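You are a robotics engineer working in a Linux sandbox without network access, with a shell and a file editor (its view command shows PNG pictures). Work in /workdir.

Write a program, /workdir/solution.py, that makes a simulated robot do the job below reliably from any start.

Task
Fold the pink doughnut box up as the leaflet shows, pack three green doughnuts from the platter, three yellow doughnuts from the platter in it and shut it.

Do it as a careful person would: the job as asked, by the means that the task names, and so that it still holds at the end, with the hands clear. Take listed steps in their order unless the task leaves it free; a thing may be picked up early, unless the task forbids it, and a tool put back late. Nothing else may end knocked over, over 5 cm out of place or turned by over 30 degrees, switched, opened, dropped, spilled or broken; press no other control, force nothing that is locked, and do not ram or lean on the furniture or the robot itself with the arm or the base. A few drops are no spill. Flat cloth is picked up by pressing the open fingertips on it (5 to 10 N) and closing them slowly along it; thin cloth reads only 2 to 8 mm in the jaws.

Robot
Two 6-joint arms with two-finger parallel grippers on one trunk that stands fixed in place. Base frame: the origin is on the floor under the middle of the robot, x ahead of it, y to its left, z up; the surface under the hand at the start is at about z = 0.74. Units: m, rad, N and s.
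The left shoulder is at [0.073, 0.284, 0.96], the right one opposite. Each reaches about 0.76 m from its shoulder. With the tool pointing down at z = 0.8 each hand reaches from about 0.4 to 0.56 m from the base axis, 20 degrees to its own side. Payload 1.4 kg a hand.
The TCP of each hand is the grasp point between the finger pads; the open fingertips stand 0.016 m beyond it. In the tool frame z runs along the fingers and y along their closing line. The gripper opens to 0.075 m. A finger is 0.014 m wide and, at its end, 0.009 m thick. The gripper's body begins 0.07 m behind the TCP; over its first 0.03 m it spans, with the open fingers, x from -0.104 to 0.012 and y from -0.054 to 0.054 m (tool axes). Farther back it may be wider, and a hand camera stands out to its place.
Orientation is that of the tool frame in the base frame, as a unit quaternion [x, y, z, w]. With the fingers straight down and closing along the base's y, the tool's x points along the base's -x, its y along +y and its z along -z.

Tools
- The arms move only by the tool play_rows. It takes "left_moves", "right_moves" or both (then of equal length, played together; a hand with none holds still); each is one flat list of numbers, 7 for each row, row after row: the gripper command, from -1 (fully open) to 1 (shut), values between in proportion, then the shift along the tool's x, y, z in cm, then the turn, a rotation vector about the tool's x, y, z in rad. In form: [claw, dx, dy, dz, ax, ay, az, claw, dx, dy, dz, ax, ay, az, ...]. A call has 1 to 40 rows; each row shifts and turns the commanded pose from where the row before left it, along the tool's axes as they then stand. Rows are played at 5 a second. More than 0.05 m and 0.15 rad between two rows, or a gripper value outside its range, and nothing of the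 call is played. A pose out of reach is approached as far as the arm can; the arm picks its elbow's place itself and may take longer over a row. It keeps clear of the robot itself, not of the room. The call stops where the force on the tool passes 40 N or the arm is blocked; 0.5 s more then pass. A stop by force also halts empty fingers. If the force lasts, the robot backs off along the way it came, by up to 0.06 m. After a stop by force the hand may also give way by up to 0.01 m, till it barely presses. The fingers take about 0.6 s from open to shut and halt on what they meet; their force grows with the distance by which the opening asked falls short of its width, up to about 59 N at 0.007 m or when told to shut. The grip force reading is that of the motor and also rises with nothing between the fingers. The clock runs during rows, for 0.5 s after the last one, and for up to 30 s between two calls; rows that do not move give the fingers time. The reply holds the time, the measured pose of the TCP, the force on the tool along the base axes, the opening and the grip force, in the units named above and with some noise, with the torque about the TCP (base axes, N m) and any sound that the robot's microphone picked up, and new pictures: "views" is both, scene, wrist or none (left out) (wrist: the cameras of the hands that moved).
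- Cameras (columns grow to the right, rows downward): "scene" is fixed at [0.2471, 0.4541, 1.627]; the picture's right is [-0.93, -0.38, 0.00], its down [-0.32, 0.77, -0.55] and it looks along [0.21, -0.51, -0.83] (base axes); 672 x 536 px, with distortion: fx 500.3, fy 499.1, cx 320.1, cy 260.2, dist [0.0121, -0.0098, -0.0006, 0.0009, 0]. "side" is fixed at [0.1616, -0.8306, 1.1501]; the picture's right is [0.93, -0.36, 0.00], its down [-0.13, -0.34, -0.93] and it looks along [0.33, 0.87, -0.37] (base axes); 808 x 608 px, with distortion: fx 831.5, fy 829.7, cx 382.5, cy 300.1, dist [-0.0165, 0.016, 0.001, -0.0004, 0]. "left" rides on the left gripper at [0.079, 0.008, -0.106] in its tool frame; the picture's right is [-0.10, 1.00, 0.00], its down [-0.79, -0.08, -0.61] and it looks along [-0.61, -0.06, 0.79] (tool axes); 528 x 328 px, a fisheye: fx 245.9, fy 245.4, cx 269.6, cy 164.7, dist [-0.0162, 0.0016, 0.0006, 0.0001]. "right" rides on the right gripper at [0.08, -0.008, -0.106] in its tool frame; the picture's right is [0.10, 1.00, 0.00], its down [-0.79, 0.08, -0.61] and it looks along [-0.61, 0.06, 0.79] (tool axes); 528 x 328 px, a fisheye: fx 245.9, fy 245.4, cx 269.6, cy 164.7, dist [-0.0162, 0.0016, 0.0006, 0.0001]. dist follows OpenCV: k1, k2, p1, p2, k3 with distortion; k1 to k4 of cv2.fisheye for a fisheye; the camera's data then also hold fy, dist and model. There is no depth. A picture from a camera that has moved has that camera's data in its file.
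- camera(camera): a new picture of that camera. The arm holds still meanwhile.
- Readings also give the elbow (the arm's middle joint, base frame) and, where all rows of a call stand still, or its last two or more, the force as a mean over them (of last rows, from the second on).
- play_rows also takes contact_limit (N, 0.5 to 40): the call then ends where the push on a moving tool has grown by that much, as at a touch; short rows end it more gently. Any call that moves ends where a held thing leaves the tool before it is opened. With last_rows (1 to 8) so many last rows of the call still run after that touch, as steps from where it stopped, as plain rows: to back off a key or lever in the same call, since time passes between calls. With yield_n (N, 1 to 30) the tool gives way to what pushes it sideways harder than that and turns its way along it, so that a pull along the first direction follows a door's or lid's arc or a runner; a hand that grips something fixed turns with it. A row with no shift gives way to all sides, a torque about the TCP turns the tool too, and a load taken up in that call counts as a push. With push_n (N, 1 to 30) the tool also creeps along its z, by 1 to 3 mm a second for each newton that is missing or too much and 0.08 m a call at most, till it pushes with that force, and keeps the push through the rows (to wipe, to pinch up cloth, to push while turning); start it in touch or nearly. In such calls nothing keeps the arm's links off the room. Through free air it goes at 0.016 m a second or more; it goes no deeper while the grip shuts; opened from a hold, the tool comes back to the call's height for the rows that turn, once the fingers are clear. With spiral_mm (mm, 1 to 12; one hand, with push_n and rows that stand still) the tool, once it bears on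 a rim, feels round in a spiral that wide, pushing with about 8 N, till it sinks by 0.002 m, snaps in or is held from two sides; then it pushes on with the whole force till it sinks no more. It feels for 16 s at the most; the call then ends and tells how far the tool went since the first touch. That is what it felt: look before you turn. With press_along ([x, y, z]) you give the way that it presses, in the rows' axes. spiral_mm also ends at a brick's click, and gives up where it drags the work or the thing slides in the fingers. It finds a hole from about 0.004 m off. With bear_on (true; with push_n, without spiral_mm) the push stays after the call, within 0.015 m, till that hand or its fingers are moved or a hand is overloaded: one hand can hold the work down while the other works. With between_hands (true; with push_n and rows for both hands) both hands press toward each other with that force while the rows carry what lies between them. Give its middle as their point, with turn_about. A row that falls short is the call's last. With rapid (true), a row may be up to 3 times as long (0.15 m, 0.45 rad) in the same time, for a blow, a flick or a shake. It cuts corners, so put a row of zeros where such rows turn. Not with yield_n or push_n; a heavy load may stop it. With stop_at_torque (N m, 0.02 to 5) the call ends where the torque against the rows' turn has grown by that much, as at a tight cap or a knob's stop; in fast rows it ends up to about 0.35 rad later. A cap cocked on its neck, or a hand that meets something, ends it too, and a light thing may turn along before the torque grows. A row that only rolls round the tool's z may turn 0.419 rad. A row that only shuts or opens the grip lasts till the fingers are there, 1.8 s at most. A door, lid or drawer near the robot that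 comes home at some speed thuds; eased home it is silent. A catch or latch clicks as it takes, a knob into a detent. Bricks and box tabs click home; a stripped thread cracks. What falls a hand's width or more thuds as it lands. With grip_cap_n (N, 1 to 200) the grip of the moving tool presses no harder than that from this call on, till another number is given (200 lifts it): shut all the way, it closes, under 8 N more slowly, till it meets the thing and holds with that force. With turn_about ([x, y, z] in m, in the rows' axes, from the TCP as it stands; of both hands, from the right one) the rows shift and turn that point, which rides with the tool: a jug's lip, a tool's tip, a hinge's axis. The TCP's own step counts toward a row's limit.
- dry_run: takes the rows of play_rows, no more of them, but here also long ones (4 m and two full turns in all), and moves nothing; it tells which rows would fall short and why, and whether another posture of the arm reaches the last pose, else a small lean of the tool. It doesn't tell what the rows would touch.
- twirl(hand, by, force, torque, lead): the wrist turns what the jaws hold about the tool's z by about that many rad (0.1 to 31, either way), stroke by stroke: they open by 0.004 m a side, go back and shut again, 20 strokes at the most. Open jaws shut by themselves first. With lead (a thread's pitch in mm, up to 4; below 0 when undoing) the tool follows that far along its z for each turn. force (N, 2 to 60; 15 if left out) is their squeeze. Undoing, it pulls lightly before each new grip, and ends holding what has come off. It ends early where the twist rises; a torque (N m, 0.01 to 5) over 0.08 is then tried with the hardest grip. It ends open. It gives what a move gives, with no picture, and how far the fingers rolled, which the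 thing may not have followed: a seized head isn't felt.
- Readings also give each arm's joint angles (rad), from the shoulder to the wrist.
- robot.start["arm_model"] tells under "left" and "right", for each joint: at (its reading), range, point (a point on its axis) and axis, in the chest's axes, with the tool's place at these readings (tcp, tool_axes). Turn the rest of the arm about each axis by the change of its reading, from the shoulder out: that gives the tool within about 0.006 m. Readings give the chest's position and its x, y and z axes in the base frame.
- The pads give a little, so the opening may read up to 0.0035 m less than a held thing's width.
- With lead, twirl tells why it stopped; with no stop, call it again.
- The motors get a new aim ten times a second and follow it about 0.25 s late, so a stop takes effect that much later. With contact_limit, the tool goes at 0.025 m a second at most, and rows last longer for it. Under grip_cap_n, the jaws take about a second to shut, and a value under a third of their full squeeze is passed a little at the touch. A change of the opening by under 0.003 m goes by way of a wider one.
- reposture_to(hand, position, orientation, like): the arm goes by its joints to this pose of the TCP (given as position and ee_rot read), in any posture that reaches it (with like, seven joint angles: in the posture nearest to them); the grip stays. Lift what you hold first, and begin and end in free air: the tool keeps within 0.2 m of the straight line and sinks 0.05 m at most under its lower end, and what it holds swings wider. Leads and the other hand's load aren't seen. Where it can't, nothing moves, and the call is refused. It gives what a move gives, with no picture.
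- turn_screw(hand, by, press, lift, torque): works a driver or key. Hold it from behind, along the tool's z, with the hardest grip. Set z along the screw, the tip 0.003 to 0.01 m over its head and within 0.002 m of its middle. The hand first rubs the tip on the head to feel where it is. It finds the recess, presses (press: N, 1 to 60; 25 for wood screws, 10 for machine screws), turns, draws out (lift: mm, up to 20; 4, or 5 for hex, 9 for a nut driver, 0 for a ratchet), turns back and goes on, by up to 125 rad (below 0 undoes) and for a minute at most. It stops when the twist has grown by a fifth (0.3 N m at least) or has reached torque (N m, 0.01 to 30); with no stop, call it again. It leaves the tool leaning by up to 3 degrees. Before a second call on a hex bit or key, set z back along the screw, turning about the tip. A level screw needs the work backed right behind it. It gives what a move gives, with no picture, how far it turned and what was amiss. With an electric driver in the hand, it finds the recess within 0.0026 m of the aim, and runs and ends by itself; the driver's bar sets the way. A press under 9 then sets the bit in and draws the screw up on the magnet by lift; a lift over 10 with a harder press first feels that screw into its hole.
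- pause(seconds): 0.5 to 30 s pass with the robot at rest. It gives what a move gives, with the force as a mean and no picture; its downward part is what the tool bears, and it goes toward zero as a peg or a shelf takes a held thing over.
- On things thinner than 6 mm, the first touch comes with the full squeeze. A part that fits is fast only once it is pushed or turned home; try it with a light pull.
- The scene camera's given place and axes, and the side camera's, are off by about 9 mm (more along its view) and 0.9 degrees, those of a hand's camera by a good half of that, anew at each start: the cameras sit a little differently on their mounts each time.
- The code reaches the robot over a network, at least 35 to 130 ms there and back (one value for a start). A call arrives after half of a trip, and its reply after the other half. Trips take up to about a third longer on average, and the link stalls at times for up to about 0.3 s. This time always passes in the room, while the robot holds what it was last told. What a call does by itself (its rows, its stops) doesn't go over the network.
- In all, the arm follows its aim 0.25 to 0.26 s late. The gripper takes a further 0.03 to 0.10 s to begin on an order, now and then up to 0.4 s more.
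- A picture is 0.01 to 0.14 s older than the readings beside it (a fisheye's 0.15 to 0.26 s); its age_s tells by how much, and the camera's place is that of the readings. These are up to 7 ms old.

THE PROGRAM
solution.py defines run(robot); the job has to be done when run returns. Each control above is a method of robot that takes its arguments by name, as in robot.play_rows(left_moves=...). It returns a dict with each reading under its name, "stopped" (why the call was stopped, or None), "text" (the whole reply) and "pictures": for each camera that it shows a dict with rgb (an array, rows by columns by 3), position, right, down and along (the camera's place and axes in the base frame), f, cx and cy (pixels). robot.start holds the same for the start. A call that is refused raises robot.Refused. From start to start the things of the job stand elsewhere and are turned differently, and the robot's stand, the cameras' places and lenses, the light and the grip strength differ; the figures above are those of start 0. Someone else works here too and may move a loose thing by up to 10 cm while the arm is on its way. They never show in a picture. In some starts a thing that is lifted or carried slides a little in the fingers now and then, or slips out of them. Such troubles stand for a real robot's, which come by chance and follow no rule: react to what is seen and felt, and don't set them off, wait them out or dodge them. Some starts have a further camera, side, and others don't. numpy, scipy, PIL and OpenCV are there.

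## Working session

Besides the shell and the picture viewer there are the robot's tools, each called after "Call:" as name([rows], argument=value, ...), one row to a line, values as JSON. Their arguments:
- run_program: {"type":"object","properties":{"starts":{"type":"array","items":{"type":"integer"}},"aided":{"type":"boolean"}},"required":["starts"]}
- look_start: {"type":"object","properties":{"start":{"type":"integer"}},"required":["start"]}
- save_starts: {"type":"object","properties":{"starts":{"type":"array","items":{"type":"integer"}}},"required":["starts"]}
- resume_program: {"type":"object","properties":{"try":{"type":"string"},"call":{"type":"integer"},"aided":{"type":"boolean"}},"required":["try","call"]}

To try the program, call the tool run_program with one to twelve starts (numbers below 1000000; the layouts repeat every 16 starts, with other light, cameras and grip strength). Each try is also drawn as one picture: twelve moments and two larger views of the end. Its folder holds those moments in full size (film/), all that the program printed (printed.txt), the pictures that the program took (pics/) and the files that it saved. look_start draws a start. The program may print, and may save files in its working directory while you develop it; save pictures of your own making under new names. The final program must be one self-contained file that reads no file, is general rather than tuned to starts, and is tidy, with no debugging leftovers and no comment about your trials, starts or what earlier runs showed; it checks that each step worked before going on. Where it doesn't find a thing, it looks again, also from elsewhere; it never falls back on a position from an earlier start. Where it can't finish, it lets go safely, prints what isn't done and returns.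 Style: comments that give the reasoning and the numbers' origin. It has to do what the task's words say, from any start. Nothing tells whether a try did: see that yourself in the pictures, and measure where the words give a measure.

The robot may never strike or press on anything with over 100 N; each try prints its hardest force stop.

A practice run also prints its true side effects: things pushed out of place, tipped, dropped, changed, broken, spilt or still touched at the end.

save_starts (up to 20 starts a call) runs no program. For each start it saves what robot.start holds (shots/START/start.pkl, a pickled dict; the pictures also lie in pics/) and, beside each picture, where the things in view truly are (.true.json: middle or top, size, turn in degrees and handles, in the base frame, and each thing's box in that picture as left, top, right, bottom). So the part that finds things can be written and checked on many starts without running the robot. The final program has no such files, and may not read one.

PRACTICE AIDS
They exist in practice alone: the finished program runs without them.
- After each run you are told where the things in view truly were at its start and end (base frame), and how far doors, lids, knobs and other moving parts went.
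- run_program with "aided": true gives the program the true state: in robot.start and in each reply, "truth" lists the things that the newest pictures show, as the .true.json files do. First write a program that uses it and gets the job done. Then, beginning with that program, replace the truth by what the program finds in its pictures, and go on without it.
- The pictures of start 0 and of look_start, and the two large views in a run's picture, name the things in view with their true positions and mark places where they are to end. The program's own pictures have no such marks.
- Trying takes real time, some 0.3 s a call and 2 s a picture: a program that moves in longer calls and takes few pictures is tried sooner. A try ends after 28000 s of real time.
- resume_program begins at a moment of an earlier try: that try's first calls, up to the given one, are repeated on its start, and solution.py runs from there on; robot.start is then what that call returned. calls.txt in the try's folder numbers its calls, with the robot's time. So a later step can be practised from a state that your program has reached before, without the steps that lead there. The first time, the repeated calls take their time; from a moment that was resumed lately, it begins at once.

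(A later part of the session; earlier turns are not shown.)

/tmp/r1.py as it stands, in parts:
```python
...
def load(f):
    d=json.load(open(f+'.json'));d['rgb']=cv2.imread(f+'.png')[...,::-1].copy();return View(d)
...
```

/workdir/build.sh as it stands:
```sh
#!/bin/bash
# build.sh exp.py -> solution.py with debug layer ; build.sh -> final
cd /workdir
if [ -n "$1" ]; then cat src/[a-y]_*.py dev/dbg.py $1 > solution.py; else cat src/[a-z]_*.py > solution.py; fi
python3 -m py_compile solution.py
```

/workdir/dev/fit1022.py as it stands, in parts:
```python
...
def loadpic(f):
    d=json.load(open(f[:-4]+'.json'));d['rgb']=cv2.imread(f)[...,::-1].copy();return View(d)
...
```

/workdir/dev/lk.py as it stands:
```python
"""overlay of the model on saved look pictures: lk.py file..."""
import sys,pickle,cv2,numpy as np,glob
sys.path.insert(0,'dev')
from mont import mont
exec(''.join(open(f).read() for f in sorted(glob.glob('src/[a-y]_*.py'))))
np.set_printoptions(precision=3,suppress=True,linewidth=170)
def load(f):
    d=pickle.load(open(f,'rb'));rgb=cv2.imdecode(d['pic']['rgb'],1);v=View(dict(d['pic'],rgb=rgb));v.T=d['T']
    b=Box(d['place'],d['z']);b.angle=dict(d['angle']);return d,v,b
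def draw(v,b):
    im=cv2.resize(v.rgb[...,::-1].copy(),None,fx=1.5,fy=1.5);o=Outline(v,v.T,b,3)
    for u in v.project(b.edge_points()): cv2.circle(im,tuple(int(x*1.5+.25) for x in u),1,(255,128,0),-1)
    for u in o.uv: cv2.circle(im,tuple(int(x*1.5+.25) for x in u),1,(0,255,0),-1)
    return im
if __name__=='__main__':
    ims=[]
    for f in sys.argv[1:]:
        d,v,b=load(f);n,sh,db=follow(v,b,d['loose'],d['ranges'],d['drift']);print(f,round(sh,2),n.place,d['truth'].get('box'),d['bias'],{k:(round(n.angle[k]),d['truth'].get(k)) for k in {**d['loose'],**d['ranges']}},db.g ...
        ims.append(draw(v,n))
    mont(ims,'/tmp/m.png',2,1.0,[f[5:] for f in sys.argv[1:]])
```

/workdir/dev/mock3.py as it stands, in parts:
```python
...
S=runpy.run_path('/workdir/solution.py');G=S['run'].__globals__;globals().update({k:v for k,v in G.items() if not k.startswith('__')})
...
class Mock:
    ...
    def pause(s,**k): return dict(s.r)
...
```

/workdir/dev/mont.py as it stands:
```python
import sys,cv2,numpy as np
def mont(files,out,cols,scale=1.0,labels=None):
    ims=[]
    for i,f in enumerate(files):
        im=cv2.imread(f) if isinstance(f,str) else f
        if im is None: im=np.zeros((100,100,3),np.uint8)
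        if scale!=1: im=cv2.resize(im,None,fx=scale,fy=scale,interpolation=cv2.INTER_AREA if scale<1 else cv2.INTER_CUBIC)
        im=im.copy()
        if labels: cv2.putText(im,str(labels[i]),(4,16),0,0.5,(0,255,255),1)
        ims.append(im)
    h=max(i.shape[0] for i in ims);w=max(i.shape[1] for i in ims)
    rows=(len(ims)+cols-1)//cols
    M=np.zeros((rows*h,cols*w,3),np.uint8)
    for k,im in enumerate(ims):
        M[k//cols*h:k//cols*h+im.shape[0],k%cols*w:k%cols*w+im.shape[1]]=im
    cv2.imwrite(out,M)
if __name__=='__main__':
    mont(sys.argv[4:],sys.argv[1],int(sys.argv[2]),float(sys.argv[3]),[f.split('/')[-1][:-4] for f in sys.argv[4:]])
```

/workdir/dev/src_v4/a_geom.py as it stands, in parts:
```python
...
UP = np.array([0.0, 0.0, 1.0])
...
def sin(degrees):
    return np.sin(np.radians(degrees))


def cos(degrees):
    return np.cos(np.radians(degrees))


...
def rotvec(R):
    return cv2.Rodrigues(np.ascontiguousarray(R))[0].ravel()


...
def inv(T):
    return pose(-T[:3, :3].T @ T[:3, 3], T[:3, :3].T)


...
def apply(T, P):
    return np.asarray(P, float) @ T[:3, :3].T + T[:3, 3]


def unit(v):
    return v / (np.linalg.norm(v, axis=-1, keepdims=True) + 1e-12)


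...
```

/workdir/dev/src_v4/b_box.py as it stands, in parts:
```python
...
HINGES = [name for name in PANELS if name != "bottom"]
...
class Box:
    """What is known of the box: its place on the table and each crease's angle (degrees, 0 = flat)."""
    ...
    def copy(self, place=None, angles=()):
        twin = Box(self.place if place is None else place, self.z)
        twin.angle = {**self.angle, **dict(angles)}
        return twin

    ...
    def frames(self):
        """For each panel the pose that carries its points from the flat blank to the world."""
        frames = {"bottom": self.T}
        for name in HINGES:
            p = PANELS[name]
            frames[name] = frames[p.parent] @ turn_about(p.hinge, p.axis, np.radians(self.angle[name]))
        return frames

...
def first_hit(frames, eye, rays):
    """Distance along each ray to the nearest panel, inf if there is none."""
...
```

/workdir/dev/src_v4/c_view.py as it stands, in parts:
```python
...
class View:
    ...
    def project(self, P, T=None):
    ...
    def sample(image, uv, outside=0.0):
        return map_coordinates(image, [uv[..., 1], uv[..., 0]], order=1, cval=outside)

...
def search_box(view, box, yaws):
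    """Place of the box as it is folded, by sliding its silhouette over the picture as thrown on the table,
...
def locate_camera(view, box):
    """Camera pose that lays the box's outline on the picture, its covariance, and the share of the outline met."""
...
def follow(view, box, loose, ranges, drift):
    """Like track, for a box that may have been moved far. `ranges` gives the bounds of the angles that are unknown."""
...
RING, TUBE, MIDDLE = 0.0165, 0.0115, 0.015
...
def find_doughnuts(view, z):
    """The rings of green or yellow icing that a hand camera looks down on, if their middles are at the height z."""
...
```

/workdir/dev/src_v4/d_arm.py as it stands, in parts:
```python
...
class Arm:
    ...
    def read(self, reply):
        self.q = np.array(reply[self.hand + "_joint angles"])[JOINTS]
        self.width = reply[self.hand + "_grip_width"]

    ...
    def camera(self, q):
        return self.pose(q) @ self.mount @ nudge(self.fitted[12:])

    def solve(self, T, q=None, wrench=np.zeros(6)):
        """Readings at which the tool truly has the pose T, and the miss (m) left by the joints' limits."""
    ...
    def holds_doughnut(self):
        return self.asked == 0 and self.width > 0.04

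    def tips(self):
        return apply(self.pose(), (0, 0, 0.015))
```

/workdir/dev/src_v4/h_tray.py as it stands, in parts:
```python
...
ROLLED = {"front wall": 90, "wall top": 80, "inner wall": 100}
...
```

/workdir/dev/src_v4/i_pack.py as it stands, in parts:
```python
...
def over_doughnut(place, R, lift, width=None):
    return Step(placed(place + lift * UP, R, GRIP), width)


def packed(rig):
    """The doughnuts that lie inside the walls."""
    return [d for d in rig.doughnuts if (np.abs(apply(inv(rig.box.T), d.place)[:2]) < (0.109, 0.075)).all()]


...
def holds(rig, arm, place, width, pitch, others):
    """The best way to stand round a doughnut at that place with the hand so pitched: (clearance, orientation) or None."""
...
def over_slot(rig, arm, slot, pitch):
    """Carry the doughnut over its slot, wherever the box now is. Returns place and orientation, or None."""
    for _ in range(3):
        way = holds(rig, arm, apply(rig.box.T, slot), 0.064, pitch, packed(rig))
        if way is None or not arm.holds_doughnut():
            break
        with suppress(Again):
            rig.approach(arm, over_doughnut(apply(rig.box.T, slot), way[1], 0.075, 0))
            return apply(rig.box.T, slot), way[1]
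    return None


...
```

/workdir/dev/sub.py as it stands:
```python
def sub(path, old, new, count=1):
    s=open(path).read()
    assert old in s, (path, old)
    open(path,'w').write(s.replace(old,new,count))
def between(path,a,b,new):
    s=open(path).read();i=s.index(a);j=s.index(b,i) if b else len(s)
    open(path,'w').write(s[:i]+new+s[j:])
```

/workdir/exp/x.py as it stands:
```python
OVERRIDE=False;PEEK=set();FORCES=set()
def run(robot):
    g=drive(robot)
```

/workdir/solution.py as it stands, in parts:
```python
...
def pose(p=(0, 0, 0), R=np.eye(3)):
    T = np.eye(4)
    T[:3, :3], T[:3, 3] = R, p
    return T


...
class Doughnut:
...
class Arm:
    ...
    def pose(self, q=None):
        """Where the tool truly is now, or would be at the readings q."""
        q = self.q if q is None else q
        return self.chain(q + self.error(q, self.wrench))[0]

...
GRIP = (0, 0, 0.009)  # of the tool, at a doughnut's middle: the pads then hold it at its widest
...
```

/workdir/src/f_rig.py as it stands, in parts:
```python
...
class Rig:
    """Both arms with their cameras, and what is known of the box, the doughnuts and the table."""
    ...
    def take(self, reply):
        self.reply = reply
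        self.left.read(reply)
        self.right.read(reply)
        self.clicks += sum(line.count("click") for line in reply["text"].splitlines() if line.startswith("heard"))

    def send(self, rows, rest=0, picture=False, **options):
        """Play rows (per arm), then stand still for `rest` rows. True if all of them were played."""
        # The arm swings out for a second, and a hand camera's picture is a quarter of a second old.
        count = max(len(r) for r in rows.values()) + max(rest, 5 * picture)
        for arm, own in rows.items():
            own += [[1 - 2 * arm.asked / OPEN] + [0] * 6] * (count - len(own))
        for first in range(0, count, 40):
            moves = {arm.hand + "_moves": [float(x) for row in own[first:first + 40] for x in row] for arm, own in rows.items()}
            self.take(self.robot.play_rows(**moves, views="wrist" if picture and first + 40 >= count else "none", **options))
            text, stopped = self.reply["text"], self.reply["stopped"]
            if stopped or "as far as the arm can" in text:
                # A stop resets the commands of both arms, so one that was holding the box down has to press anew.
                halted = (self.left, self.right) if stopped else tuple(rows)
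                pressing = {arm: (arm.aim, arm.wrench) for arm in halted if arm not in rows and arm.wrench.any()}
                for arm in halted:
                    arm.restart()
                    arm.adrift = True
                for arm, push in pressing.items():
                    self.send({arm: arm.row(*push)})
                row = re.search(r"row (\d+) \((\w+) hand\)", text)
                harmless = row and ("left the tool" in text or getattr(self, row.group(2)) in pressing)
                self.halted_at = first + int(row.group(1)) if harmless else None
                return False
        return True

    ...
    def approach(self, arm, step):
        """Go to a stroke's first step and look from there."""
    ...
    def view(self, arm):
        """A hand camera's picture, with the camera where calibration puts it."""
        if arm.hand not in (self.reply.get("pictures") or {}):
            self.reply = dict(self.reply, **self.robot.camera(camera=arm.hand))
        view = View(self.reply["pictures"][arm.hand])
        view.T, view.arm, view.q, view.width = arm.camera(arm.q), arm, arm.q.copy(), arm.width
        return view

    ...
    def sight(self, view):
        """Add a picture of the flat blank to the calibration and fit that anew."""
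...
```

```bash
cd /workdir; P=runs/104_start1047/pics; ls $P | grep png | tail -42 | tr '\n' ' '; tail -60 runs/104_start1047/calls.txt | tr '\n' ';' | sed 's/play_rows//g'; python3 dev/mont.py /tmp/m.png 4 0.75 $(ls $P/*.png | tail -32 | head -24)
```

```text
297_right.png 298_left.png 302_left.png 308_left.png 309_right.png 311_left.png 314_left.png 316_right.png 321_right.png 326_right.png 327_right.png 332_right.png 336_right.png 337_right.png 342_right.png 347_right.png 348_right.png 350_right.png 351_right.png 352_right.png 357_right.png 361_right.png 362_right.png 363_right.png 369_right.png 371_right.png 376_right.png 377_right.png 378_right.png 379_right.png 380_right.png 383_left.png 384_left.png 385_left.png 387_left.png 390_right.png 391_right.png 392_right.png 393_right.png 395_left.png 396_left.png 397_left.png 286 1076.4 s ;287 1082.0 s ;288 1083.4 s ;289 1085.0 s ;290 1088.2 s ;291 1089.5 s ;292 1097.1 s ;293 1100.1 s ;294 1101.9 s ;295 1103.5 s ;296 1106.2 s ;297 1112.4 s ;298 1113.4 s reposture_to;299 1116.2 s ;300 1121.7 s ;301 1126.6 s ;302 1128.0 s ;303 1129.6 s ;304 1132.5 s ;305 1134.1 s ;306 1139.3 s ;307 1141.5 s ;308 1143.3 s ;309 1144.9 s ;310 1147.3 s ;311 1150.8 s ;312 1155.9 s ;313 1157.2 s ;314 1158.8 s ;315 1161.8 s ;316 1163.2 s ;317 1168.2 s ;318 1170.5 s reposture_to;319 1173.9 s ;320 1177.4 s ;321 1179.0 s ;322 1180.8 s ;323 1182.2 s ;324 1185.0 s ;325 1189.8 s ;326 1192.3 s ;327 1194.8 s ;328 1198.4 s ;329 1201.3 s ;330 1202.1 s reposture_to;331 1206.5 s ;332 1209.0 s ;333 1212.1 s ;334 1215.3 s ;335 1219.1 s ;336 1222.8 s ;337 1227.0 s ;338 1229.4 s ;339 1231.9 s ;340 1235.5 s ;341 1238.4 s ;342 1242.8 s ;343 1245.2 s ;344 1248.2 s ;345 1251.3 s ;
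```

View /tmp/m.png

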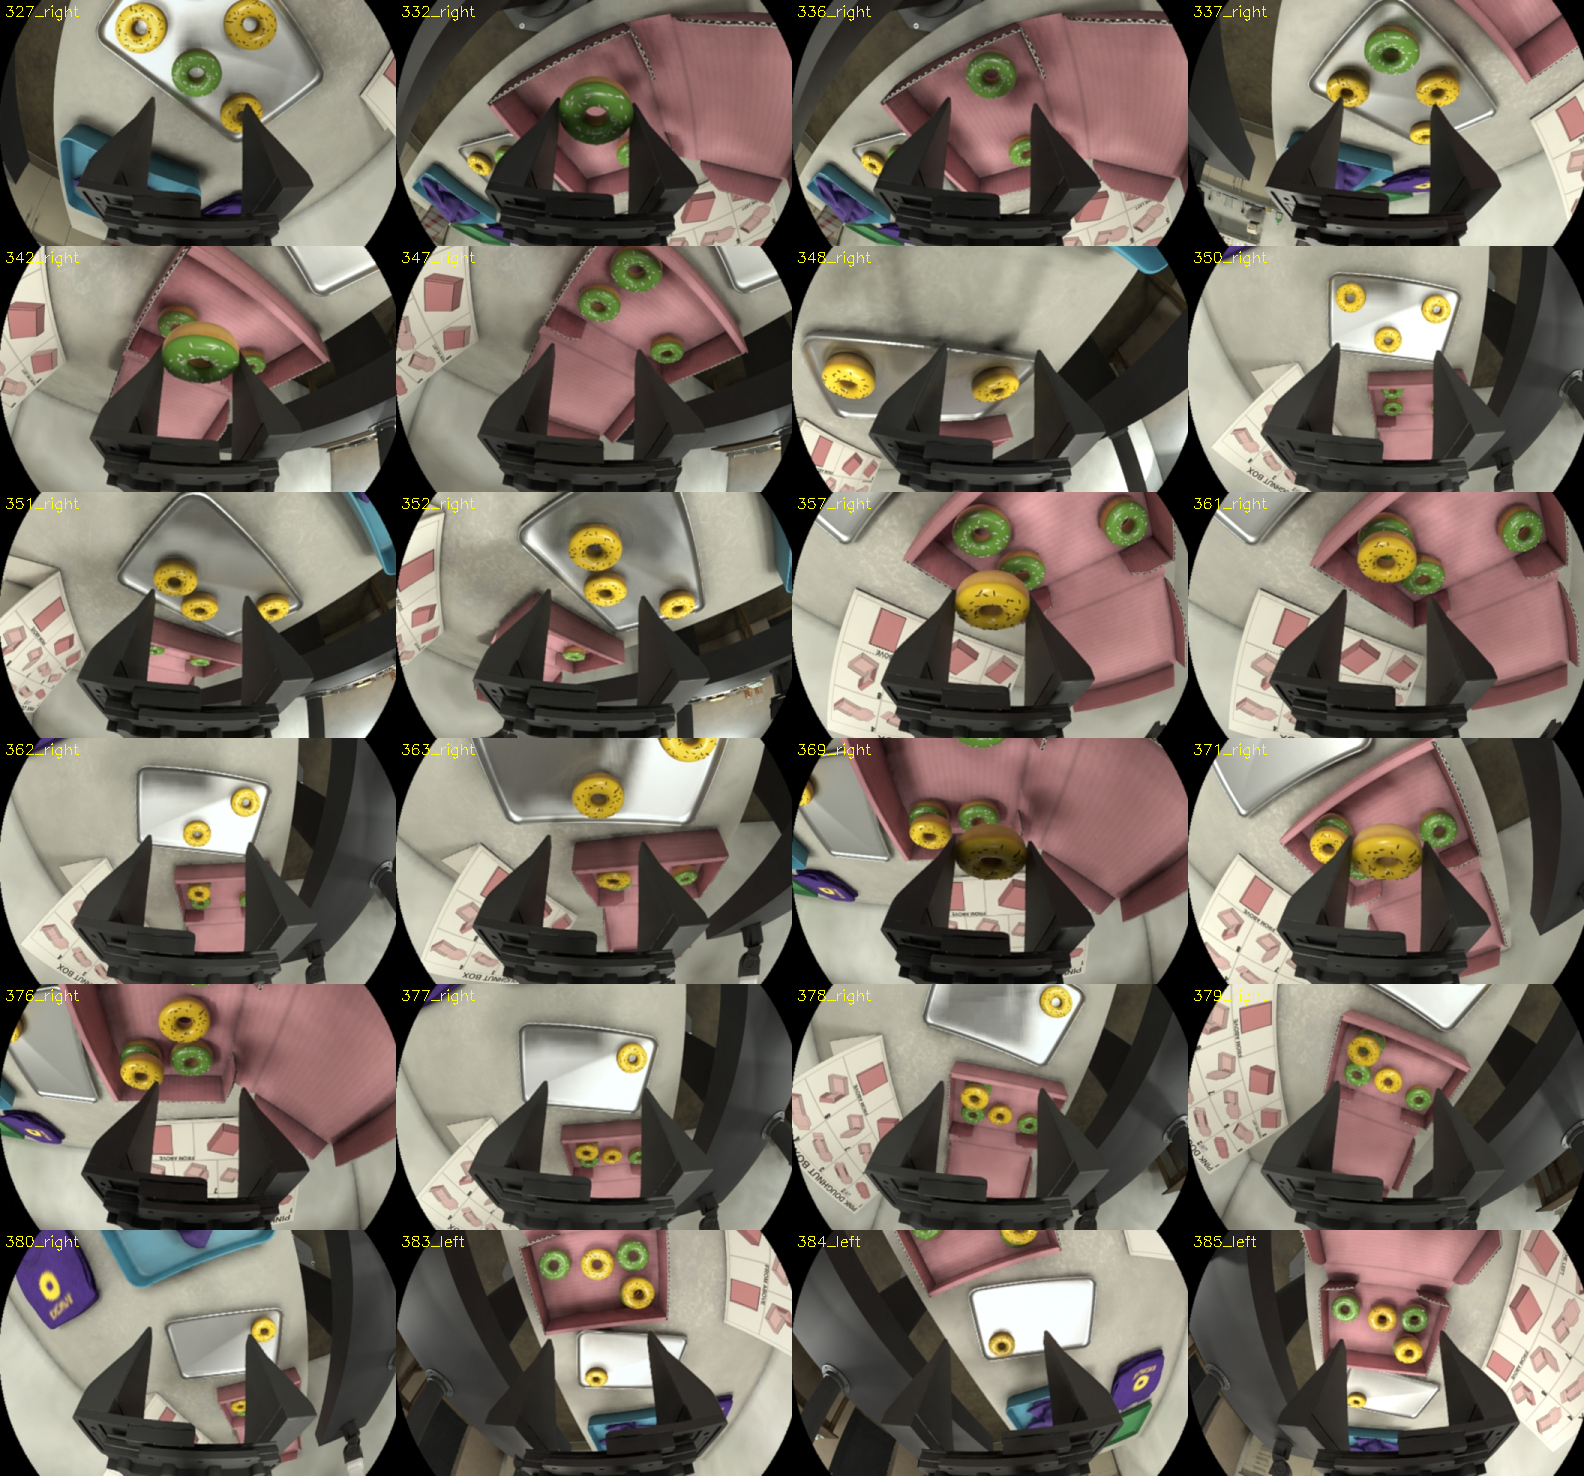

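```bash
cd /workdir; cat > dev/rep1047.py <<'E'
import sys,json
sys.path.insert(0,'dev')
from fit1022 import *
ims=[]
for n in '342 347 348 350 351 352 357 361'.split():
    v=loadpic(f'runs/104_start1047/pics/{n}_right.png')
    b=Box((0.355,0.103,np.radians(-2)));b.angle.update({k:90 for k in HINGES});b.angle.update({'back wall':38,'lid':0,'lid flap':74,'near wing':86,'far wing':88,**ROLLED})
    T,db,sh=locate_camera(v,b)
    if sh>0.5: v.T=T
    f=find_doughnuts(v,b.z+MIDDLE)
    print(n,round(sh,2),v.T[:3,3],[(d.colour[0],(apply(inv(b.T),d.place)[:2]*1e3).round().astype(int).tolist()) for d in f])
    eye=v.T[:3,3];turns=np.arange(0,360,30)
    k=apply(b.T,(0.057,-0.037,MIDDLE));ring=k+0.02*np.c_[cos(turns),sin(turns),0*turns]+0.008*UP
    print('    light',(v.sample(v.light,v.project(ring))>v.dark).sum(),'free',(first_hit(b.frames(),eye,unit(ring-eye))>np.linalg.norm(ring-eye,axis=1)).sum(),np.linalg.norm((k-eye)[:2]).round(3),(eye[2]-k[2]).round(3))
    im=cv2.resize(v.rgb[...,::-1].copy(),None,fx=1.5,fy=1.5)
    for d in f: cv2.circle(im,tuple(int(x*1.5) for x in v.project(d.place+0.005*UP)),4,(0,0,255),-1)
    for u in v.project(ring): cv2.circle(im,tuple(int(x*1.5) for x in u),1,(255,0,0),-1)
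    ims.append(im)
mont(ims[1:7],'/tmp/m.png',2,0.9,'347 348 350 351 352 357'.split())
E
python3 dev/rep1047.py
```

```text
342 0.65 [ 0.464 -0.028  0.937] []
    light 12 free 12 0.106 0.182
347 0.62 [ 0.461 -0.016  0.945] [('g', [-71, 37]), ('g', [61, 36]), ('g', [57, -35])]
    light 12 free 12 0.094 0.19
348 0.19 [ 0.493 -0.283  0.907] []
    light 12 free 0 0.356 0.152
350 0.65 [ 0.394 -0.254  1.053] [('y', [61, -174]), ('y', [119, -263]), ('y', [-25, -236])]
    light 12 free 7 0.318 0.298
351 0.66 [ 0.466 -0.267  0.903] [('y', [88, -208]), ('y', [-47, -232]), ('y', [37, -174])]
    light 9 free 0 0.336 0.148
352 0.71 [ 0.541 -0.188  0.911] [('y', [117, -204]), ('y', [60, -169]), ('y', [-25, -233])]
    light 5 free 3 0.284 0.156
357 0.69 [0.335 0.006 0.907] [('g', [-69, 34]), ('g', [58, -37])]
    light 12 free 12 0.096 0.152
361 0.51 [ 0.327 -0.025  0.91 ] [('g', [-70, 17]), ('g', [60, 11])]
    light 10 free 12 0.122 0.155
```

View /tmp/m.png

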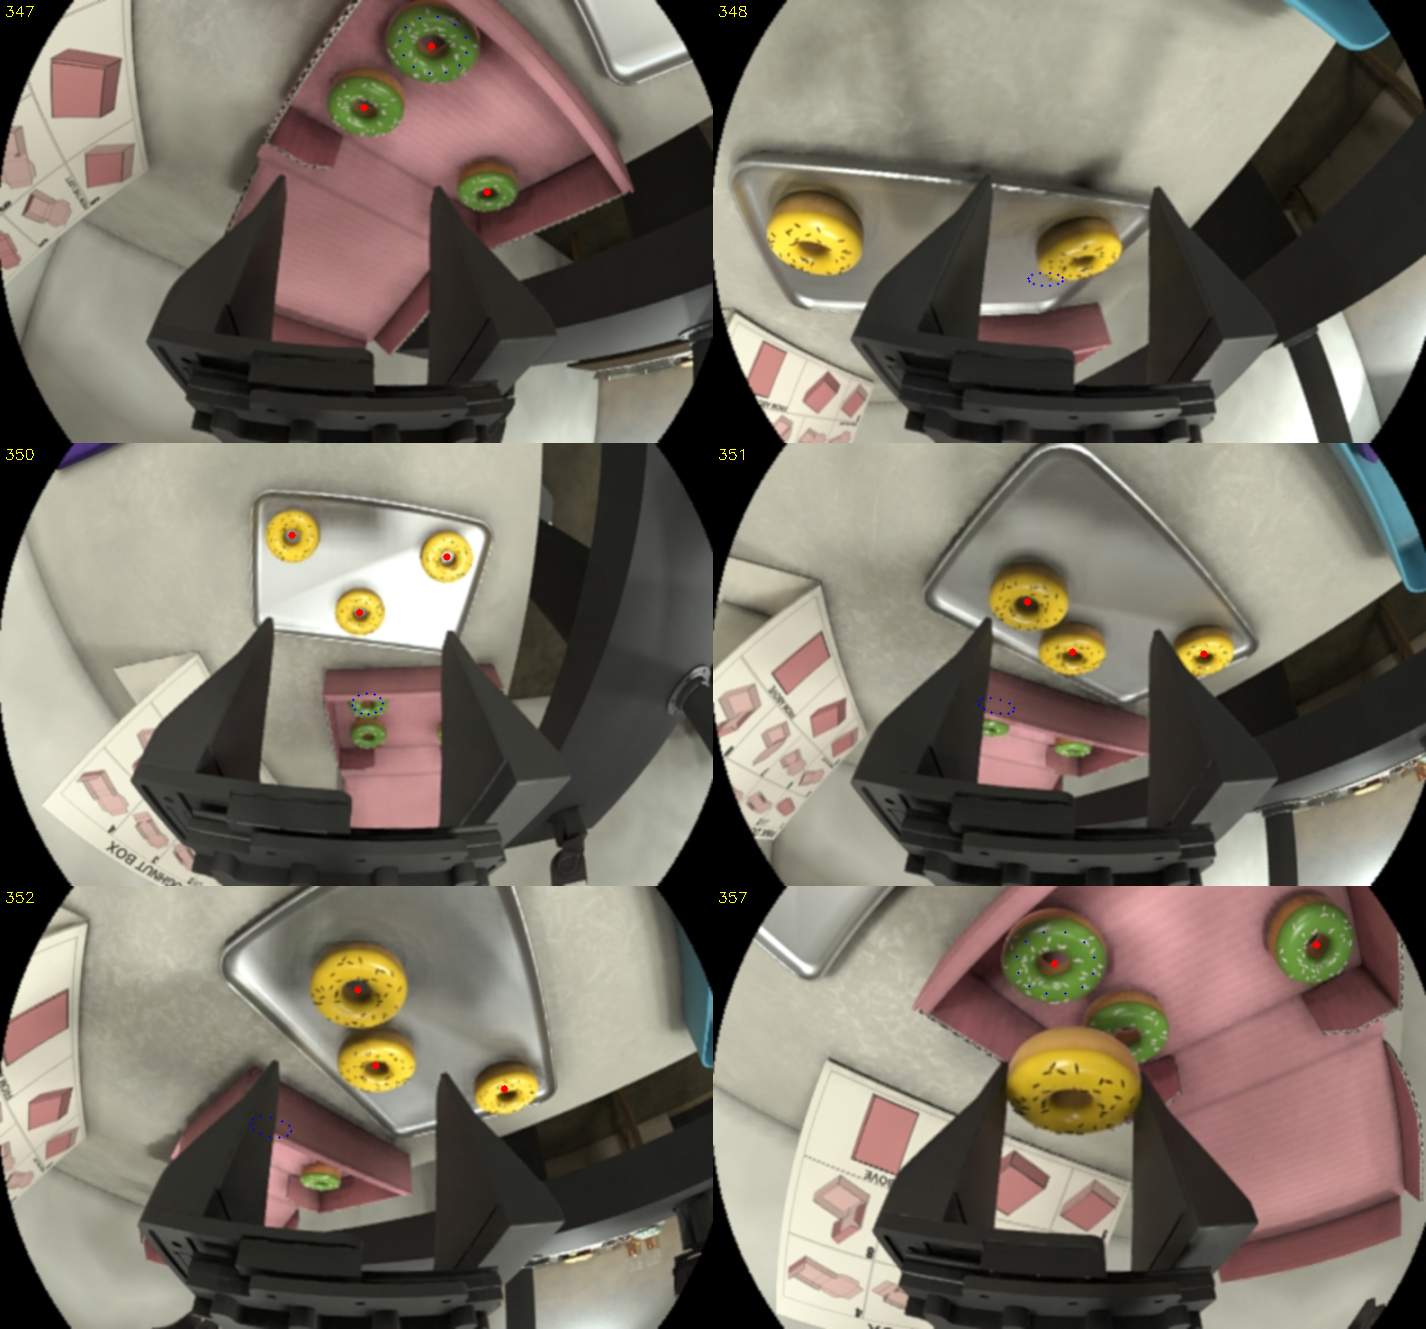

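Call:
save_starts(starts=[1047])

```text
shots/1047: start.pkl, pics/000_scene.true.json, pics/000_right.true.json, pics/000_left.true.json, pics/000_side.true.json
```

```bash
cd /workdir; cat > dev/replay.py <<'E'
import sys,json,types
sys.path.insert(0,'dev')
from fit1022 import *
D='runs/104_start1047/pics/'
start=pickle.load(open('shots/1047/start.pkl','rb'))
rig=Rig(types.SimpleNamespace(start=start))
def mk(n,width=0.075):
    v=loadpic(D+n+'.png');arm=getattr(rig,n.split('_')[1]);f=arm.fitted;arm.fitted=np.zeros(18)
    q,miss=arm.solve(v.T@inv(arm.mount));arm.fitted=f
    v.T,v.arm,v.q,v.width=arm.camera(q),arm,q,width;v.miss=miss;return v
names=sorted(f[len(D):-4] for f in glob.glob(D+'*.png') if '000_' not in f)
rig.sightings=[];v=mk(names[0]);rig.box=Box(search_box(v,Box((0.4,0.2,0)),np.radians(np.arange(-20,20,4)))[0])
cal=names[:11];print(names[:15])
for n in cal: print(n,rig.sight(mk(n)),end=' ')
print(rig.box.place,rig.box.z,rig.misfits);pickle.dump((rig.left.fitted,rig.right.fitted,rig.box.z,rig.box.place),open('/tmp/cal.pkl','wb'))
rig.box.place=rig.box.place-np.array([0.395,0.204,np.radians(2)])+np.array([0.355,0.103,np.radians(-2)])
b=rig.box;b.angle.update({k:90 for k in HINGES});b.angle.update({'back wall':38,'lid':0,'lid flap':74,'near wing':86,'far wing':88,**ROLLED})
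fmt=lambda L:' '.join(d.colour[0]+str((apply(inv(b.T),d.place)[:2]*1e3).round().astype(int).tolist()).replace(' ','') for d in L)
for n in names[11:13]+[n for n in names if int(n[:3])>=316 and int(n[:3])<380]:
    v=mk(n);print(n,round(v.miss,4),v.q.round(2),fmt(find_doughnuts(v,b.z+MIDDLE)))
E
python3 dev/replay.py
```

```text
['002_left', '003_left', '005_left', '006_left', '008_left', '010_left', '011_left', '014_right', '016_right', '017_right', '019_right', '023_right', '024_right', '027_left', '030_left']
002_left True 003_left True 005_left True 006_left True 008_left True 010_left True 011_left True 014_right False 016_right True 017_right True 019_right True [0.389 0.227 0.096] 0.7419717870575542 [0.549 0.795 0.722 0.237 0.881 0.545 1.172 0.687 1.013 0.363]
023_right 0.0 [ 0.43  0.35  1.48  1.43  1.56 -0.96] g[44,-254] g[-19,-164] y[119,-269] y[-32,-242] y[57,-180]
024_right 0.0008 [ 0.68  0.56  1.16  1.52  1.57 -0.98] g[138,-189] g[-16,-162] g[47,-250] y[61,-177] y[-29,-239]
316_right 0.0 [ 0.34  1.06  0.82  1.45  1.05 -1.73] g[48,-247] g[141,-184] y[63,-170]
321_right 0.0 [0.9  1.02 0.93 0.83 1.79 0.37] g[145,111]
326_right 0.0 [0.91 1.04 0.87 0.87 1.79 0.38] g[54,35]
327_right 0.0 [0.31 0.58 1.67 1.02 1.57 1.4 ] g[42,-249] y[56,-173] y[-34,-235] y[115,-262]
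332_right 0.0 [0.99 1.11 0.7  1.45 1.57 1.55] 
336_right 0.0 [0.99 1.13 0.66 1.47 1.56 1.55] g[-77,41]
337_right 0.0 [0.74 0.59 1.64 1.14 1.91 1.86] g[-18,-160] y[56,-173] y[-33,-238] y[113,-267]
342_right 0.0 [ 0.76  1.19  0.45  1.45  1.24 -1.27] g[-1,143]
347_right 0.0008 [ 0.77  1.31  0.3   1.52  1.23 -1.26] g[-62,-2]
348_right 0.0 [ 0.26  0.72  1.4   1.09  1.22 -1.53] 
350_right 0.0 [ 0.45  0.52  1.21  1.51  1.57 -0.97] y[120,-269] y[58,-179] y[-32,-241]
351_right 0.0 [ 0.26  0.81  1.24  1.28  1.23 -1.8 ] y[118,-210] y[62,-175] y[-24,-241]
352_right 0.0 [ 0.39  0.94  1.01  1.42  1.24 -1.95] y[118,-206] y[61,-172] y[-25,-235]
357_right 0.0 [0.8  1.02 0.87 1.01 1.6  0.05] g[-71,34] g[58,-36]
361_right 0.0 [0.78 0.97 0.95 0.98 1.59 0.03] g[-66,32] g[65,30]
362_right 0.0015 [ 0.44  0.54  1.21  1.52  1.57 -0.98] y[60,-180] y[-30,-242] y[65,-20]
363_right 0.0 [ 0.52  0.59  1.62  0.78  1.34 -0.72] y[59,-175]
369_right 0.0 [0.98 1.22 0.42 1.39 1.87 0.99] y[94,-48]
371_right 0.0001 [ 0.91  1.09  0.61  1.52  1.57 -0.03] g[-63,35] y[89,-26]
376_right 0.0 [0.96 1.29 0.36 1.46 1.87 0.96] y[50,-54] y[-22,-1]
377_right 0.0 [ 0.45  0.54  1.23  1.5   1.57 -0.97] y[-13,-226] y[87,6]
378_right 0.0017 [ 0.67  0.69  0.98  1.52  1.58 -1.  ] g[-63,30] g[67,29] y[8,16] y[-27,-238] y[69,-15]
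379_right 0.0012 [ 0.84  0.8   0.8   1.52  1.58 -1.01] g[-63,33] g[68,32] y[9,20] y[71,-19]
```

```bash
cd /workdir; cat > dev/replay2.py <<'E'
exec(open('dev/replay.py').read().split('rig.sightings=[]')[0])
rig.left.fitted,rig.right.fitted,z,place=pickle.load(open('/tmp/cal.pkl','rb'))
b=Box(place-np.array([0.395,0.204,np.radians(2)])+np.array([0.355,0.103,np.radians(-2)]),z);b.angle.update({k:90 for k in HINGES});b.angle.update({'back wall':38,'lid':0,'lid flap':74,'near wing':86,'far wing':88,**ROLLED})
print(rig.right.fitted.round(3),rig.right.range.T,b.place)
fmt=lambda L,b:' '.join(d.colour[0]+str((apply(inv(b.T),d.place)[:2]*1e3).round().astype(int).tolist()).replace(' ','') for d in L)
ims=[]
for n in '321 326 332 336 342 347 357 369 371 376'.split():
    v=mk(n+'_right');c,sh,_=follow(v,b,{'back wall':4,'lid flap':4},{},0.015)
    T,_,s2=locate_camera(v,b);d=inv(v.T)@T
    print(n,v.T[:3,3],'follow',round(sh,2),c.place-b.place,fmt(find_doughnuts(v,z+MIDDLE),c),'| refit',round(s2,2),T[:3,3]-v.T[:3,3],np.degrees(rotvec(d[:3,:3])).round(1))
    if n in('342','347','369','376'): ims.append(draw(v,c))
mont(ims,'/tmp/m.png',2,0.9)
E
python3 dev/replay2.py; cat runs/104_start1047/pics/347_right.json
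```

```text
[ 0.066 -0.025  0.005 -0.107 -0.001  0.023  0.     0.001  0.001  0.005  0.005 -0.     0.001  0.003  0.003  0.003 -0.002  0.007] [[-2.583 -1.536  0.035 -1.536  0.035 -2.059]
 [ 3.019  2.059  3.054  1.536  3.107  2.059]] [0.349 0.126 0.026]
321 [0.296 0.091 0.888] follow 0.67 [-0.01   0.006 -0.031] g[151,110] | refit 0.71 [ 0.011 -0.005 -0.004] [-0.6  1.3 -1.5]
326 [0.298 0.097 0.895] follow 0.72 [-0.01   0.006 -0.025] g[63,30] | refit 0.72 [ 0.01  -0.006 -0.004] [-0.5  0.9 -1.4]
332 [0.203 0.195 0.946] follow 0.51 [-0.007  0.008 -0.023]  | refit 0.58 [ 0.003 -0.006 -0.011] [-2.4  0.1 -1.3]
336 [0.202 0.198 0.948] follow 0.51 [-0.009  0.009 -0.019] g[-69,31] | refit 0.58 [ 0.005 -0.008 -0.01 ] [-2.   0.7 -1.1]
342 [0.468 0.014 0.928] follow 0.62 [-0.002  0.016 -0.015] g[-2,127] | refit 0.63 [-0.003 -0.011  0.011] [ 2.7  0.1 -1.7]
347 [0.467 0.017 0.907] follow 0.57 [-0.011 -0.02   0.011] g[-50,18] | refit 0.61 [-0.006 -0.004  0.04 ] [-0.5 -6.3 -8.2]
357 [0.335 0.029 0.911] follow 0.71 [-0.001 -0.     0.007] g[-70,35] g[58,-36] | refit 0.69 [-0.001 -0.001 -0.002] [-0.8 -0.4  0.3]
369 [0.238 0.158 0.923] follow 0.46 [-0.006 -0.005  0.034] y[99,-46] | refit 0.57 [-0.004 -0.006 -0.001] [-2.2  1.9  2.4]
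371 [0.284 0.018 0.975] follow 0.8 [ 0.008 -0.     0.009] g[-70,36] y[81,-26] | refit 0.62 [-0.011 -0.001 -0.004] [-0.7 -0.7  0.4]
376 [0.242 0.144 0.907] follow 0.15 [-0.003 -0.007  0.081] y[49,-51] y[-18,8] | refit 0.66 [-0.    -0.002  0.016] [-5.2  4.6  5.7]
{"position": [0.4802, -0.0233, 0.9063], "right": [-0.8404, -0.5386, 0.0607], "down": [-0.2486, 0.4828, 0.8397], "along": [-0.4815, 0.6906, -0.5397], "f": 245.9, "cx": 269.6, "cy": 164.7, "fy": 245.4, "dist": [-0.0162, 0.0016, 0.0006, 0.0001], "model": "fisheye", "age_s": 0.232}
```

View /tmp/m.png

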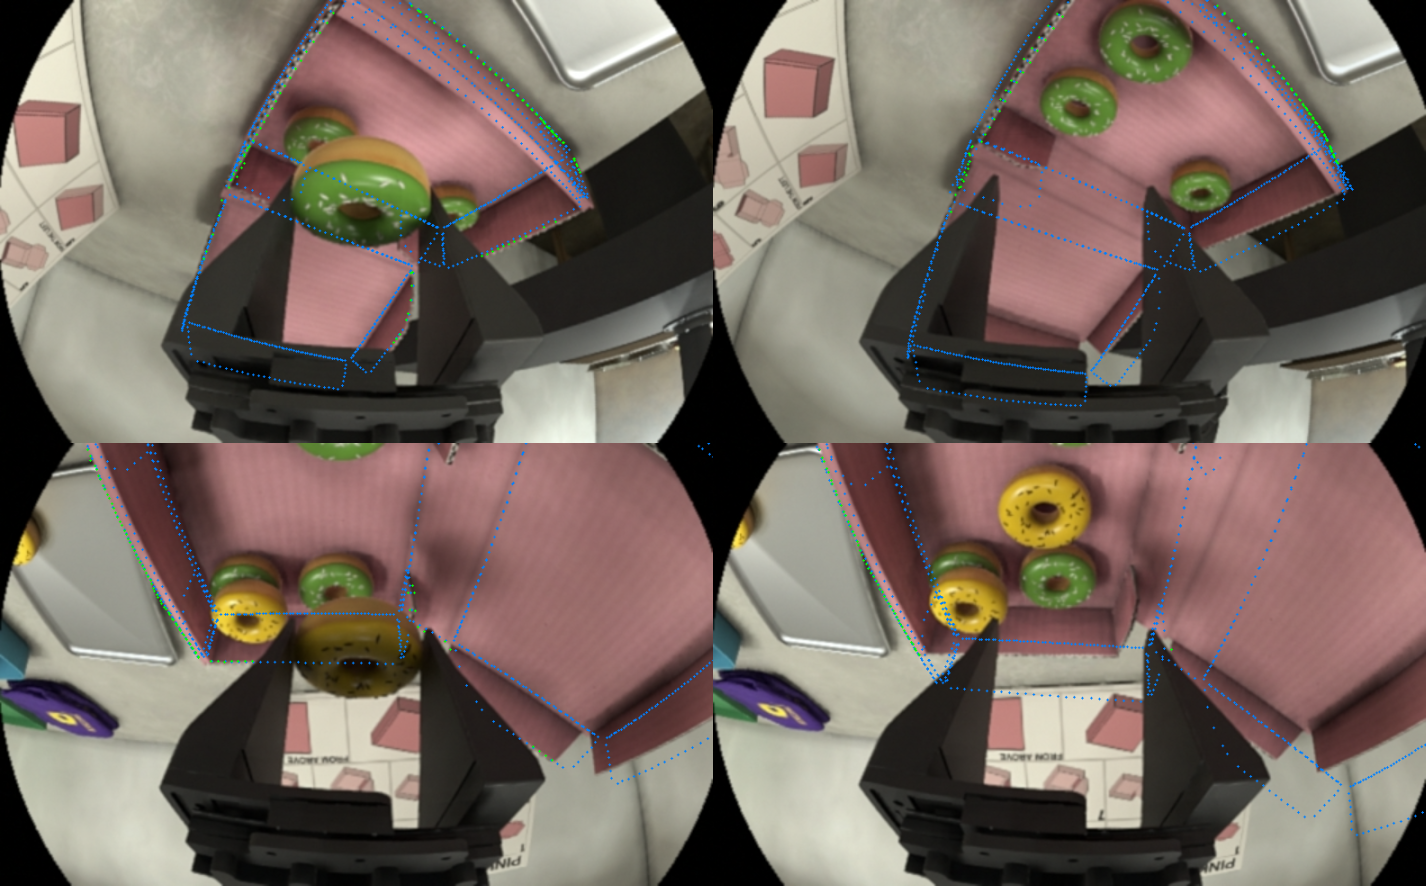

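```bash
cd /workdir; python3 - <<'E'
import sys
sys.path.insert(0,'dev')
from sub import *
sub('src/f_rig.py','''                # A stop resets the commands of both arms, so one that was holding the box down has to press anew.
''','''                # The arm is still moving then, so the picture doesn't match the readings.
                self.reply = dict(self.reply, pictures={})
                # A stop resets the commands of both arms, so one that was holding the box down has to press anew.
''')
sub('src/f_rig.py','''        """A hand camera's picture, with the camera where calibration puts it."""
        if arm.hand not in (self.reply.get("pictures") or {}):
''','''        """A hand camera's picture, taken at rest, with the camera where calibration puts it."""
        if arm.hand not in (self.reply.get("pictures") or {}):
            self.take(self.robot.pause(seconds=1))
''')
sub('src/i_pack.py','''    """Carry the doughnut over its slot, wherever the box now is. Returns place and orientation, or None."""
    for _ in range(3):
        way = holds(rig, arm, apply(rig.box.T, slot), 0.064, pitch, packed(rig))
        if way is None or not arm.holds_doughnut():
            break
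        with suppress(Again):
            rig.approach(arm, over_doughnut(apply(rig.box.T, slot), way[1], 0.075, 0))
            return apply(rig.box.T, slot), way[1]
    return None
''','''    """Carry the doughnut over its slot, wherever the box now is. Returns place and orientation, or None if it can't go there."""
    for _ in range(3):
        way = holds(rig, arm, apply(rig.box.T, slot), 0.064, pitch, packed(rig))
        if way is None or not arm.holds_doughnut():
            break
        with suppress(Again):
            rig.approach(arm, over_doughnut(apply(rig.box.T, slot), way[1], 0.075, 0))
            place = apply(rig.box.T, slot)
            # The held doughnut hides much of the box, but not the slot itself: make sure that it is empty.
            in_the_way = [d for d in find_doughnuts(rig.view(arm), place[2]) if np.linalg.norm(d.place - place) < 0.035]
            rig.doughnuts += in_the_way
            return None if in_the_way else (place, way[1])
    return None
''')
E
cat > dev/heldtest.py <<'E'
import sys,os
sys.path.insert(0,'dev')
from lk import *
ds=[];n=0
for f in sorted(glob.glob('runs/101_*/look*.pkl')):
    d=pickle.load(open(f,'rb'))
    if not(d['hand']=='right' and 0.045<d['width']<0.06): continue
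    d,v,b=load(f);tips=apply(v.T@inv(d['mount']),(0,0,0.009));n+=1
    if tips[2]-b.z>0.11: continue
    L=[np.linalg.norm((x.place-tips)[:2]) for x in find_doughnuts(v,b.z+MIDDLE)]
    ds.append(min(L+[1]))
print(n,len(ds),np.sort(ds)[:25].round(3))
E
timeout 100 python3 dev/heldtest.py; ./build.sh exp/x.py; grep -n "pause\|camera" dev/mock3.py; (timeout 100 python3 dev/mock3.py 7 2>&1 | tail -5)
```

```text
70 69 [0.054 0.054 0.057 0.057 0.057 0.058 0.059 0.059 0.059 0.06  0.061 0.062 0.063 0.064 0.064 0.064 0.065 0.065 0.065 0.065 0.069 0.069 0.069 0.084 0.09 ]
30:    def pause(s,**k): return dict(s.r)
FAILED 8 AttributeError("'Arm' object has no attribute 'T'")
```

```bash
cd /workdir; sed -n 20,70p dev/mock3.py
```

```text
        for h in('left','right'):
            for r in np.reshape(k.get(h+'_moves',[]),(-1,7)):
                if np.linalg.norm(r[1:4])>5 or np.linalg.norm(r[4:])>0.15 or abs(r[0])>1: print('MOCK bad row',r)
        s.r['clock']+=0.5+0.2*len(k.get('left_moves') or k['right_moves'])/7
        if STACK[-1:]==['seat']: return dict(s.r,text='heard: click, click')
        if os.environ.get('STOP') and STACK[-1:]==['roll'] and 'left_moves' not in k:
            s.k=getattr(s,'k',0)+1;print('roll call',s.k,len(k['right_moves'])//7)
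            if s.k==int(os.environ['STOP']): return dict(s.r,stopped='force',text='stopped in row 2 (left hand): the force on the tool passed its limit at 40 N')
        return dict(s.r)
    def reposture_to(s,**k): return dict(s.r)
    def pause(s,**k): return dict(s.r)
def read(self,reply): self.q=getattr(self,'aim',np.array(st[self.hand+'_joint angles'])[JOINTS]).copy();self.width=max(self.asked,0.055 if STACK[-1:]==['pack_one'] else 0.003);self.squeeze=0
Arm.read=read
def look(g,arm,ranges=(),drift=0,instead=None):
    for k in ranges:
        if g.box.angle[k]<5: g.box.angle[k]=18
    return True
Rig.look=look
def calibrate(g): g.box=Box(T['box']);g.goto(g.left,Step(placed((0.27,0.3,0.94),hand_down(0)),OPEN));return [1]
Rig.calibrate=calibrate;Rig.view=lambda g,a:a
def room(s,*a): s.front,s.back,s.platter=FRONT[n],BACK[n],None
Room.__init__=room
def see(g,arm):
    if not g.doughnuts: g.doughnuts=[Doughnut({'g':'green','y':'yellow'}[c],np.array(p)) for c,p in {(c,tuple(p)) for c,p,_ in T['nuts']}];g.all=list(g.doughnuts)
    for d in g.all:
        if d not in g.doughnuts: d.place=apply(arm.pose(),GRIP);d.place[2]=0.755;g.doughnuts.append(d);say('    put',d.colour,arm.hand,mm(apply(inv(g.box.T),d.place)),'axes',mm(arm.pose()[:3,2]),mm(arm.pose()[:3,0]))
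Rig.see_doughnuts=see
_solve=Arm.solve;_along=Arm.rows_along
def along(a,steps,pace):
    r=_along(a,steps,pace);e=gap(a.pose(a.aim),steps[-1].T)
    if e>0.003: say(f'    MISS {STACK} {a.hand[0]}{e*1e3:.0f} z{steps[-1].T[2,3]-0.74:.2f}')
    return r
Arm.rows_along=along
os.makedirs(f'/tmp/mock{tag}_start{n}',exist_ok=True);os.chdir(f'/tmp/mock{tag}_start{n}');open('log.txt','w')
S['run'](Mock())
```

```bash
cd /workdir; python3 - <<'E'
import sys
sys.path.insert(0,'dev')
from sub import *
sub('dev/mock3.py','Rig.see_doughnuts=see\n','''Rig.see_doughnuts=see
CALLS=[]
def fd(arm,z):
    CALLS.append(1)
    if len(CALLS)!=3: return []
    print('in the way');return [Doughnut('green',np.r_[apply(arm.pose(),GRIP)[:2],z])]
S['find_doughnuts']=fd
''')
E
timeout 100 python3 dev/mock3.py 7 2>&1 | tail -5; grep put /tmp/mock*_start7/log.txt | tail -7 | cut -c1-90; ./build.sh; cp solution.py dev/final_v5.py; rm -rf dev/src_v5; cp -r src dev/src_v5; diff dev/final_v4.py solution.py
```

```text
FAILED 8 AttributeError("'Arm' object has no attribute 'T'")
810a811,812
>                 # The arm is still moving then, so the picture doesn't match the readings.
>                 self.reply = dict(self.reply, pictures={})
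896c898
<         """A hand camera's picture, with the camera where calibration puts it."""
---
>         """A hand camera's picture, taken at rest, with the camera where calibration puts it."""
897a900
>             self.take(self.robot.pause(seconds=1))
1753c1756
<     """Carry the doughnut over its slot, wherever the box now is. Returns place and orientation, or None."""
---
>     """Carry the doughnut over its slot, wherever the box now is. Returns place and orientation, or None if it can't go there."""
1760c1763,1767
<             return apply(rig.box.T, slot), way[1]
---
>             place = apply(rig.box.T, slot)
>             # The held doughnut hides much of the box, but not the slot itself: make sure that it is empty.
>             in_the_way = [d for d in find_doughnuts(rig.view(arm), place[2]) if np.linalg.norm(d.place - place) < 0.035]
>             rig.doughnuts += in_the_way
>             return None if in_the_way else (place, way[1])
```

```bash
cd /workdir; sed -n 1,14p dev/mock3.py; grep -A12 FAILED /tmp/mock*_start7/log.txt | tail -14 | cut -c1-160
```

```text
"""offline run against a stand-in robot: catches python errors, checks reach"""
import sys,os,runpy,pickle,json,numpy as np
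S=runpy.run_path('/workdir/solution.py');G=S['run'].__globals__;globals().update({k:v for k,v in G.items() if not k.startswith('__')})
n=int(sys.argv[1]);st=pickle.load(open(f'/workdir/shots/{n}/start.pkl','rb'))
things=sum([json.load(open(f'/workdir/shots/{n}/pics/000_{c}.true.json'))['things'] for c in('right','left','scene')],[]);T=truth(dict(truth=things))
import re
if len(sys.argv)>2:
    rng=np.random.default_rng(int(sys.argv[2]));fr=rng.uniform(0.14,0.32);FRONT[n]=fr;BACK[n]=fr+rng.uniform(0.352,0.395)
    while True:
        bx,by=fr+rng.uniform(0.185,0.23),rng.uniform(0.0,0.37);px,py,pa=fr+rng.uniform(0.13,0.28),by-rng.uniform(0.29,0.43),rng.uniform(0,np.pi)
        if np.hypot(bx,by)<0.59 and np.hypot(px,py)<0.59 and px<0.53 and py+0.122*abs(np.sin(pa))+0.082*abs(np.cos(pa))<by-0.205 and px-0.122*abs(np.cos(pa))-0.082*abs(np.sin(pa))>fr+0.01: break
    T['box']=np.array([bx,by,np.clip(rng.normal()*0.25,-0.6,0.6)]);P=on_table(px,py,pa,0.755)
    T['nuts']=[('gy'[(i+j)%2],apply(P,(0.078*(i-1),0.078*(j-0.5),0)),0) for i in range(3) for j in range(2)]
    print(sys.argv[2],f'front {fr:.3f} box',T['box'],f'platter {px:.3f} {py:.3f} py {py+0.122*abs(np.sin(pa))+0.082*abs(np.cos(pa)):.3f}',end=' ')
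FAILED 8 packing the doughnuts AttributeError("'Arm' object has no attribute 'T'") lution.py", line 2056, in call
    try: return f(g,*a,**k)
                ~^^^^^^^^^^
  File "/workdir/solution.py", line 1776, in pack_one
    goal = over_slot(rig, arm, slot, pitch)
  File "/workdir/solution.py", line 1765, in over_slot
    in_the_way = [d for d in find_doughnuts(rig.view(arm), place[2]) if np.linalg.norm(d.place - place) < 0.035]
                             ~~~~~~~~~~~~~~^^^^^^^^^^^^^^^^^^^^^^^^^
  File "/workdir/solution.py", line 507, in find_doughnuts
    cell, eye = 0.0015, view.T[:3, 3]
                        ^^^^^^
AttributeError: 'Arm' object has no attribute 'T'
```

```bash
cd /workdir; sed -i "s/^S\['find_doughnuts'\]=fd/G['find_doughnuts']=fd/" dev/mock3.py; ./build.sh exp/x.py; timeout 100 python3 dev/mock3.py 7 2>&1 | tail -5; grep put /tmp/mock_start7/log.txt | tail -7 | cut -c1-90; ./build.sh; cmp solution.py dev/final_v5.py && echo final
```

```text
in the way
ALL DONE
    put green right [64,34,15] axes [433,250,-866] [-750,-433,-500]
    put green right [-66,34,15] axes [0,0,-1000] [-866,500,0]
    put green right [45,-256,15] axes [242,242,-940] [-664,-664,-342]
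    put yellow right [-66,-30,15] axes [0,0,-1000] [-707,-707,0]
    put yellow right [0,34,15] axes [330,-89,-940] [-908,243,-342]
    put yellow right [0,-30,15] axes [0,0,-1000] [-707,-707,0]
final
```

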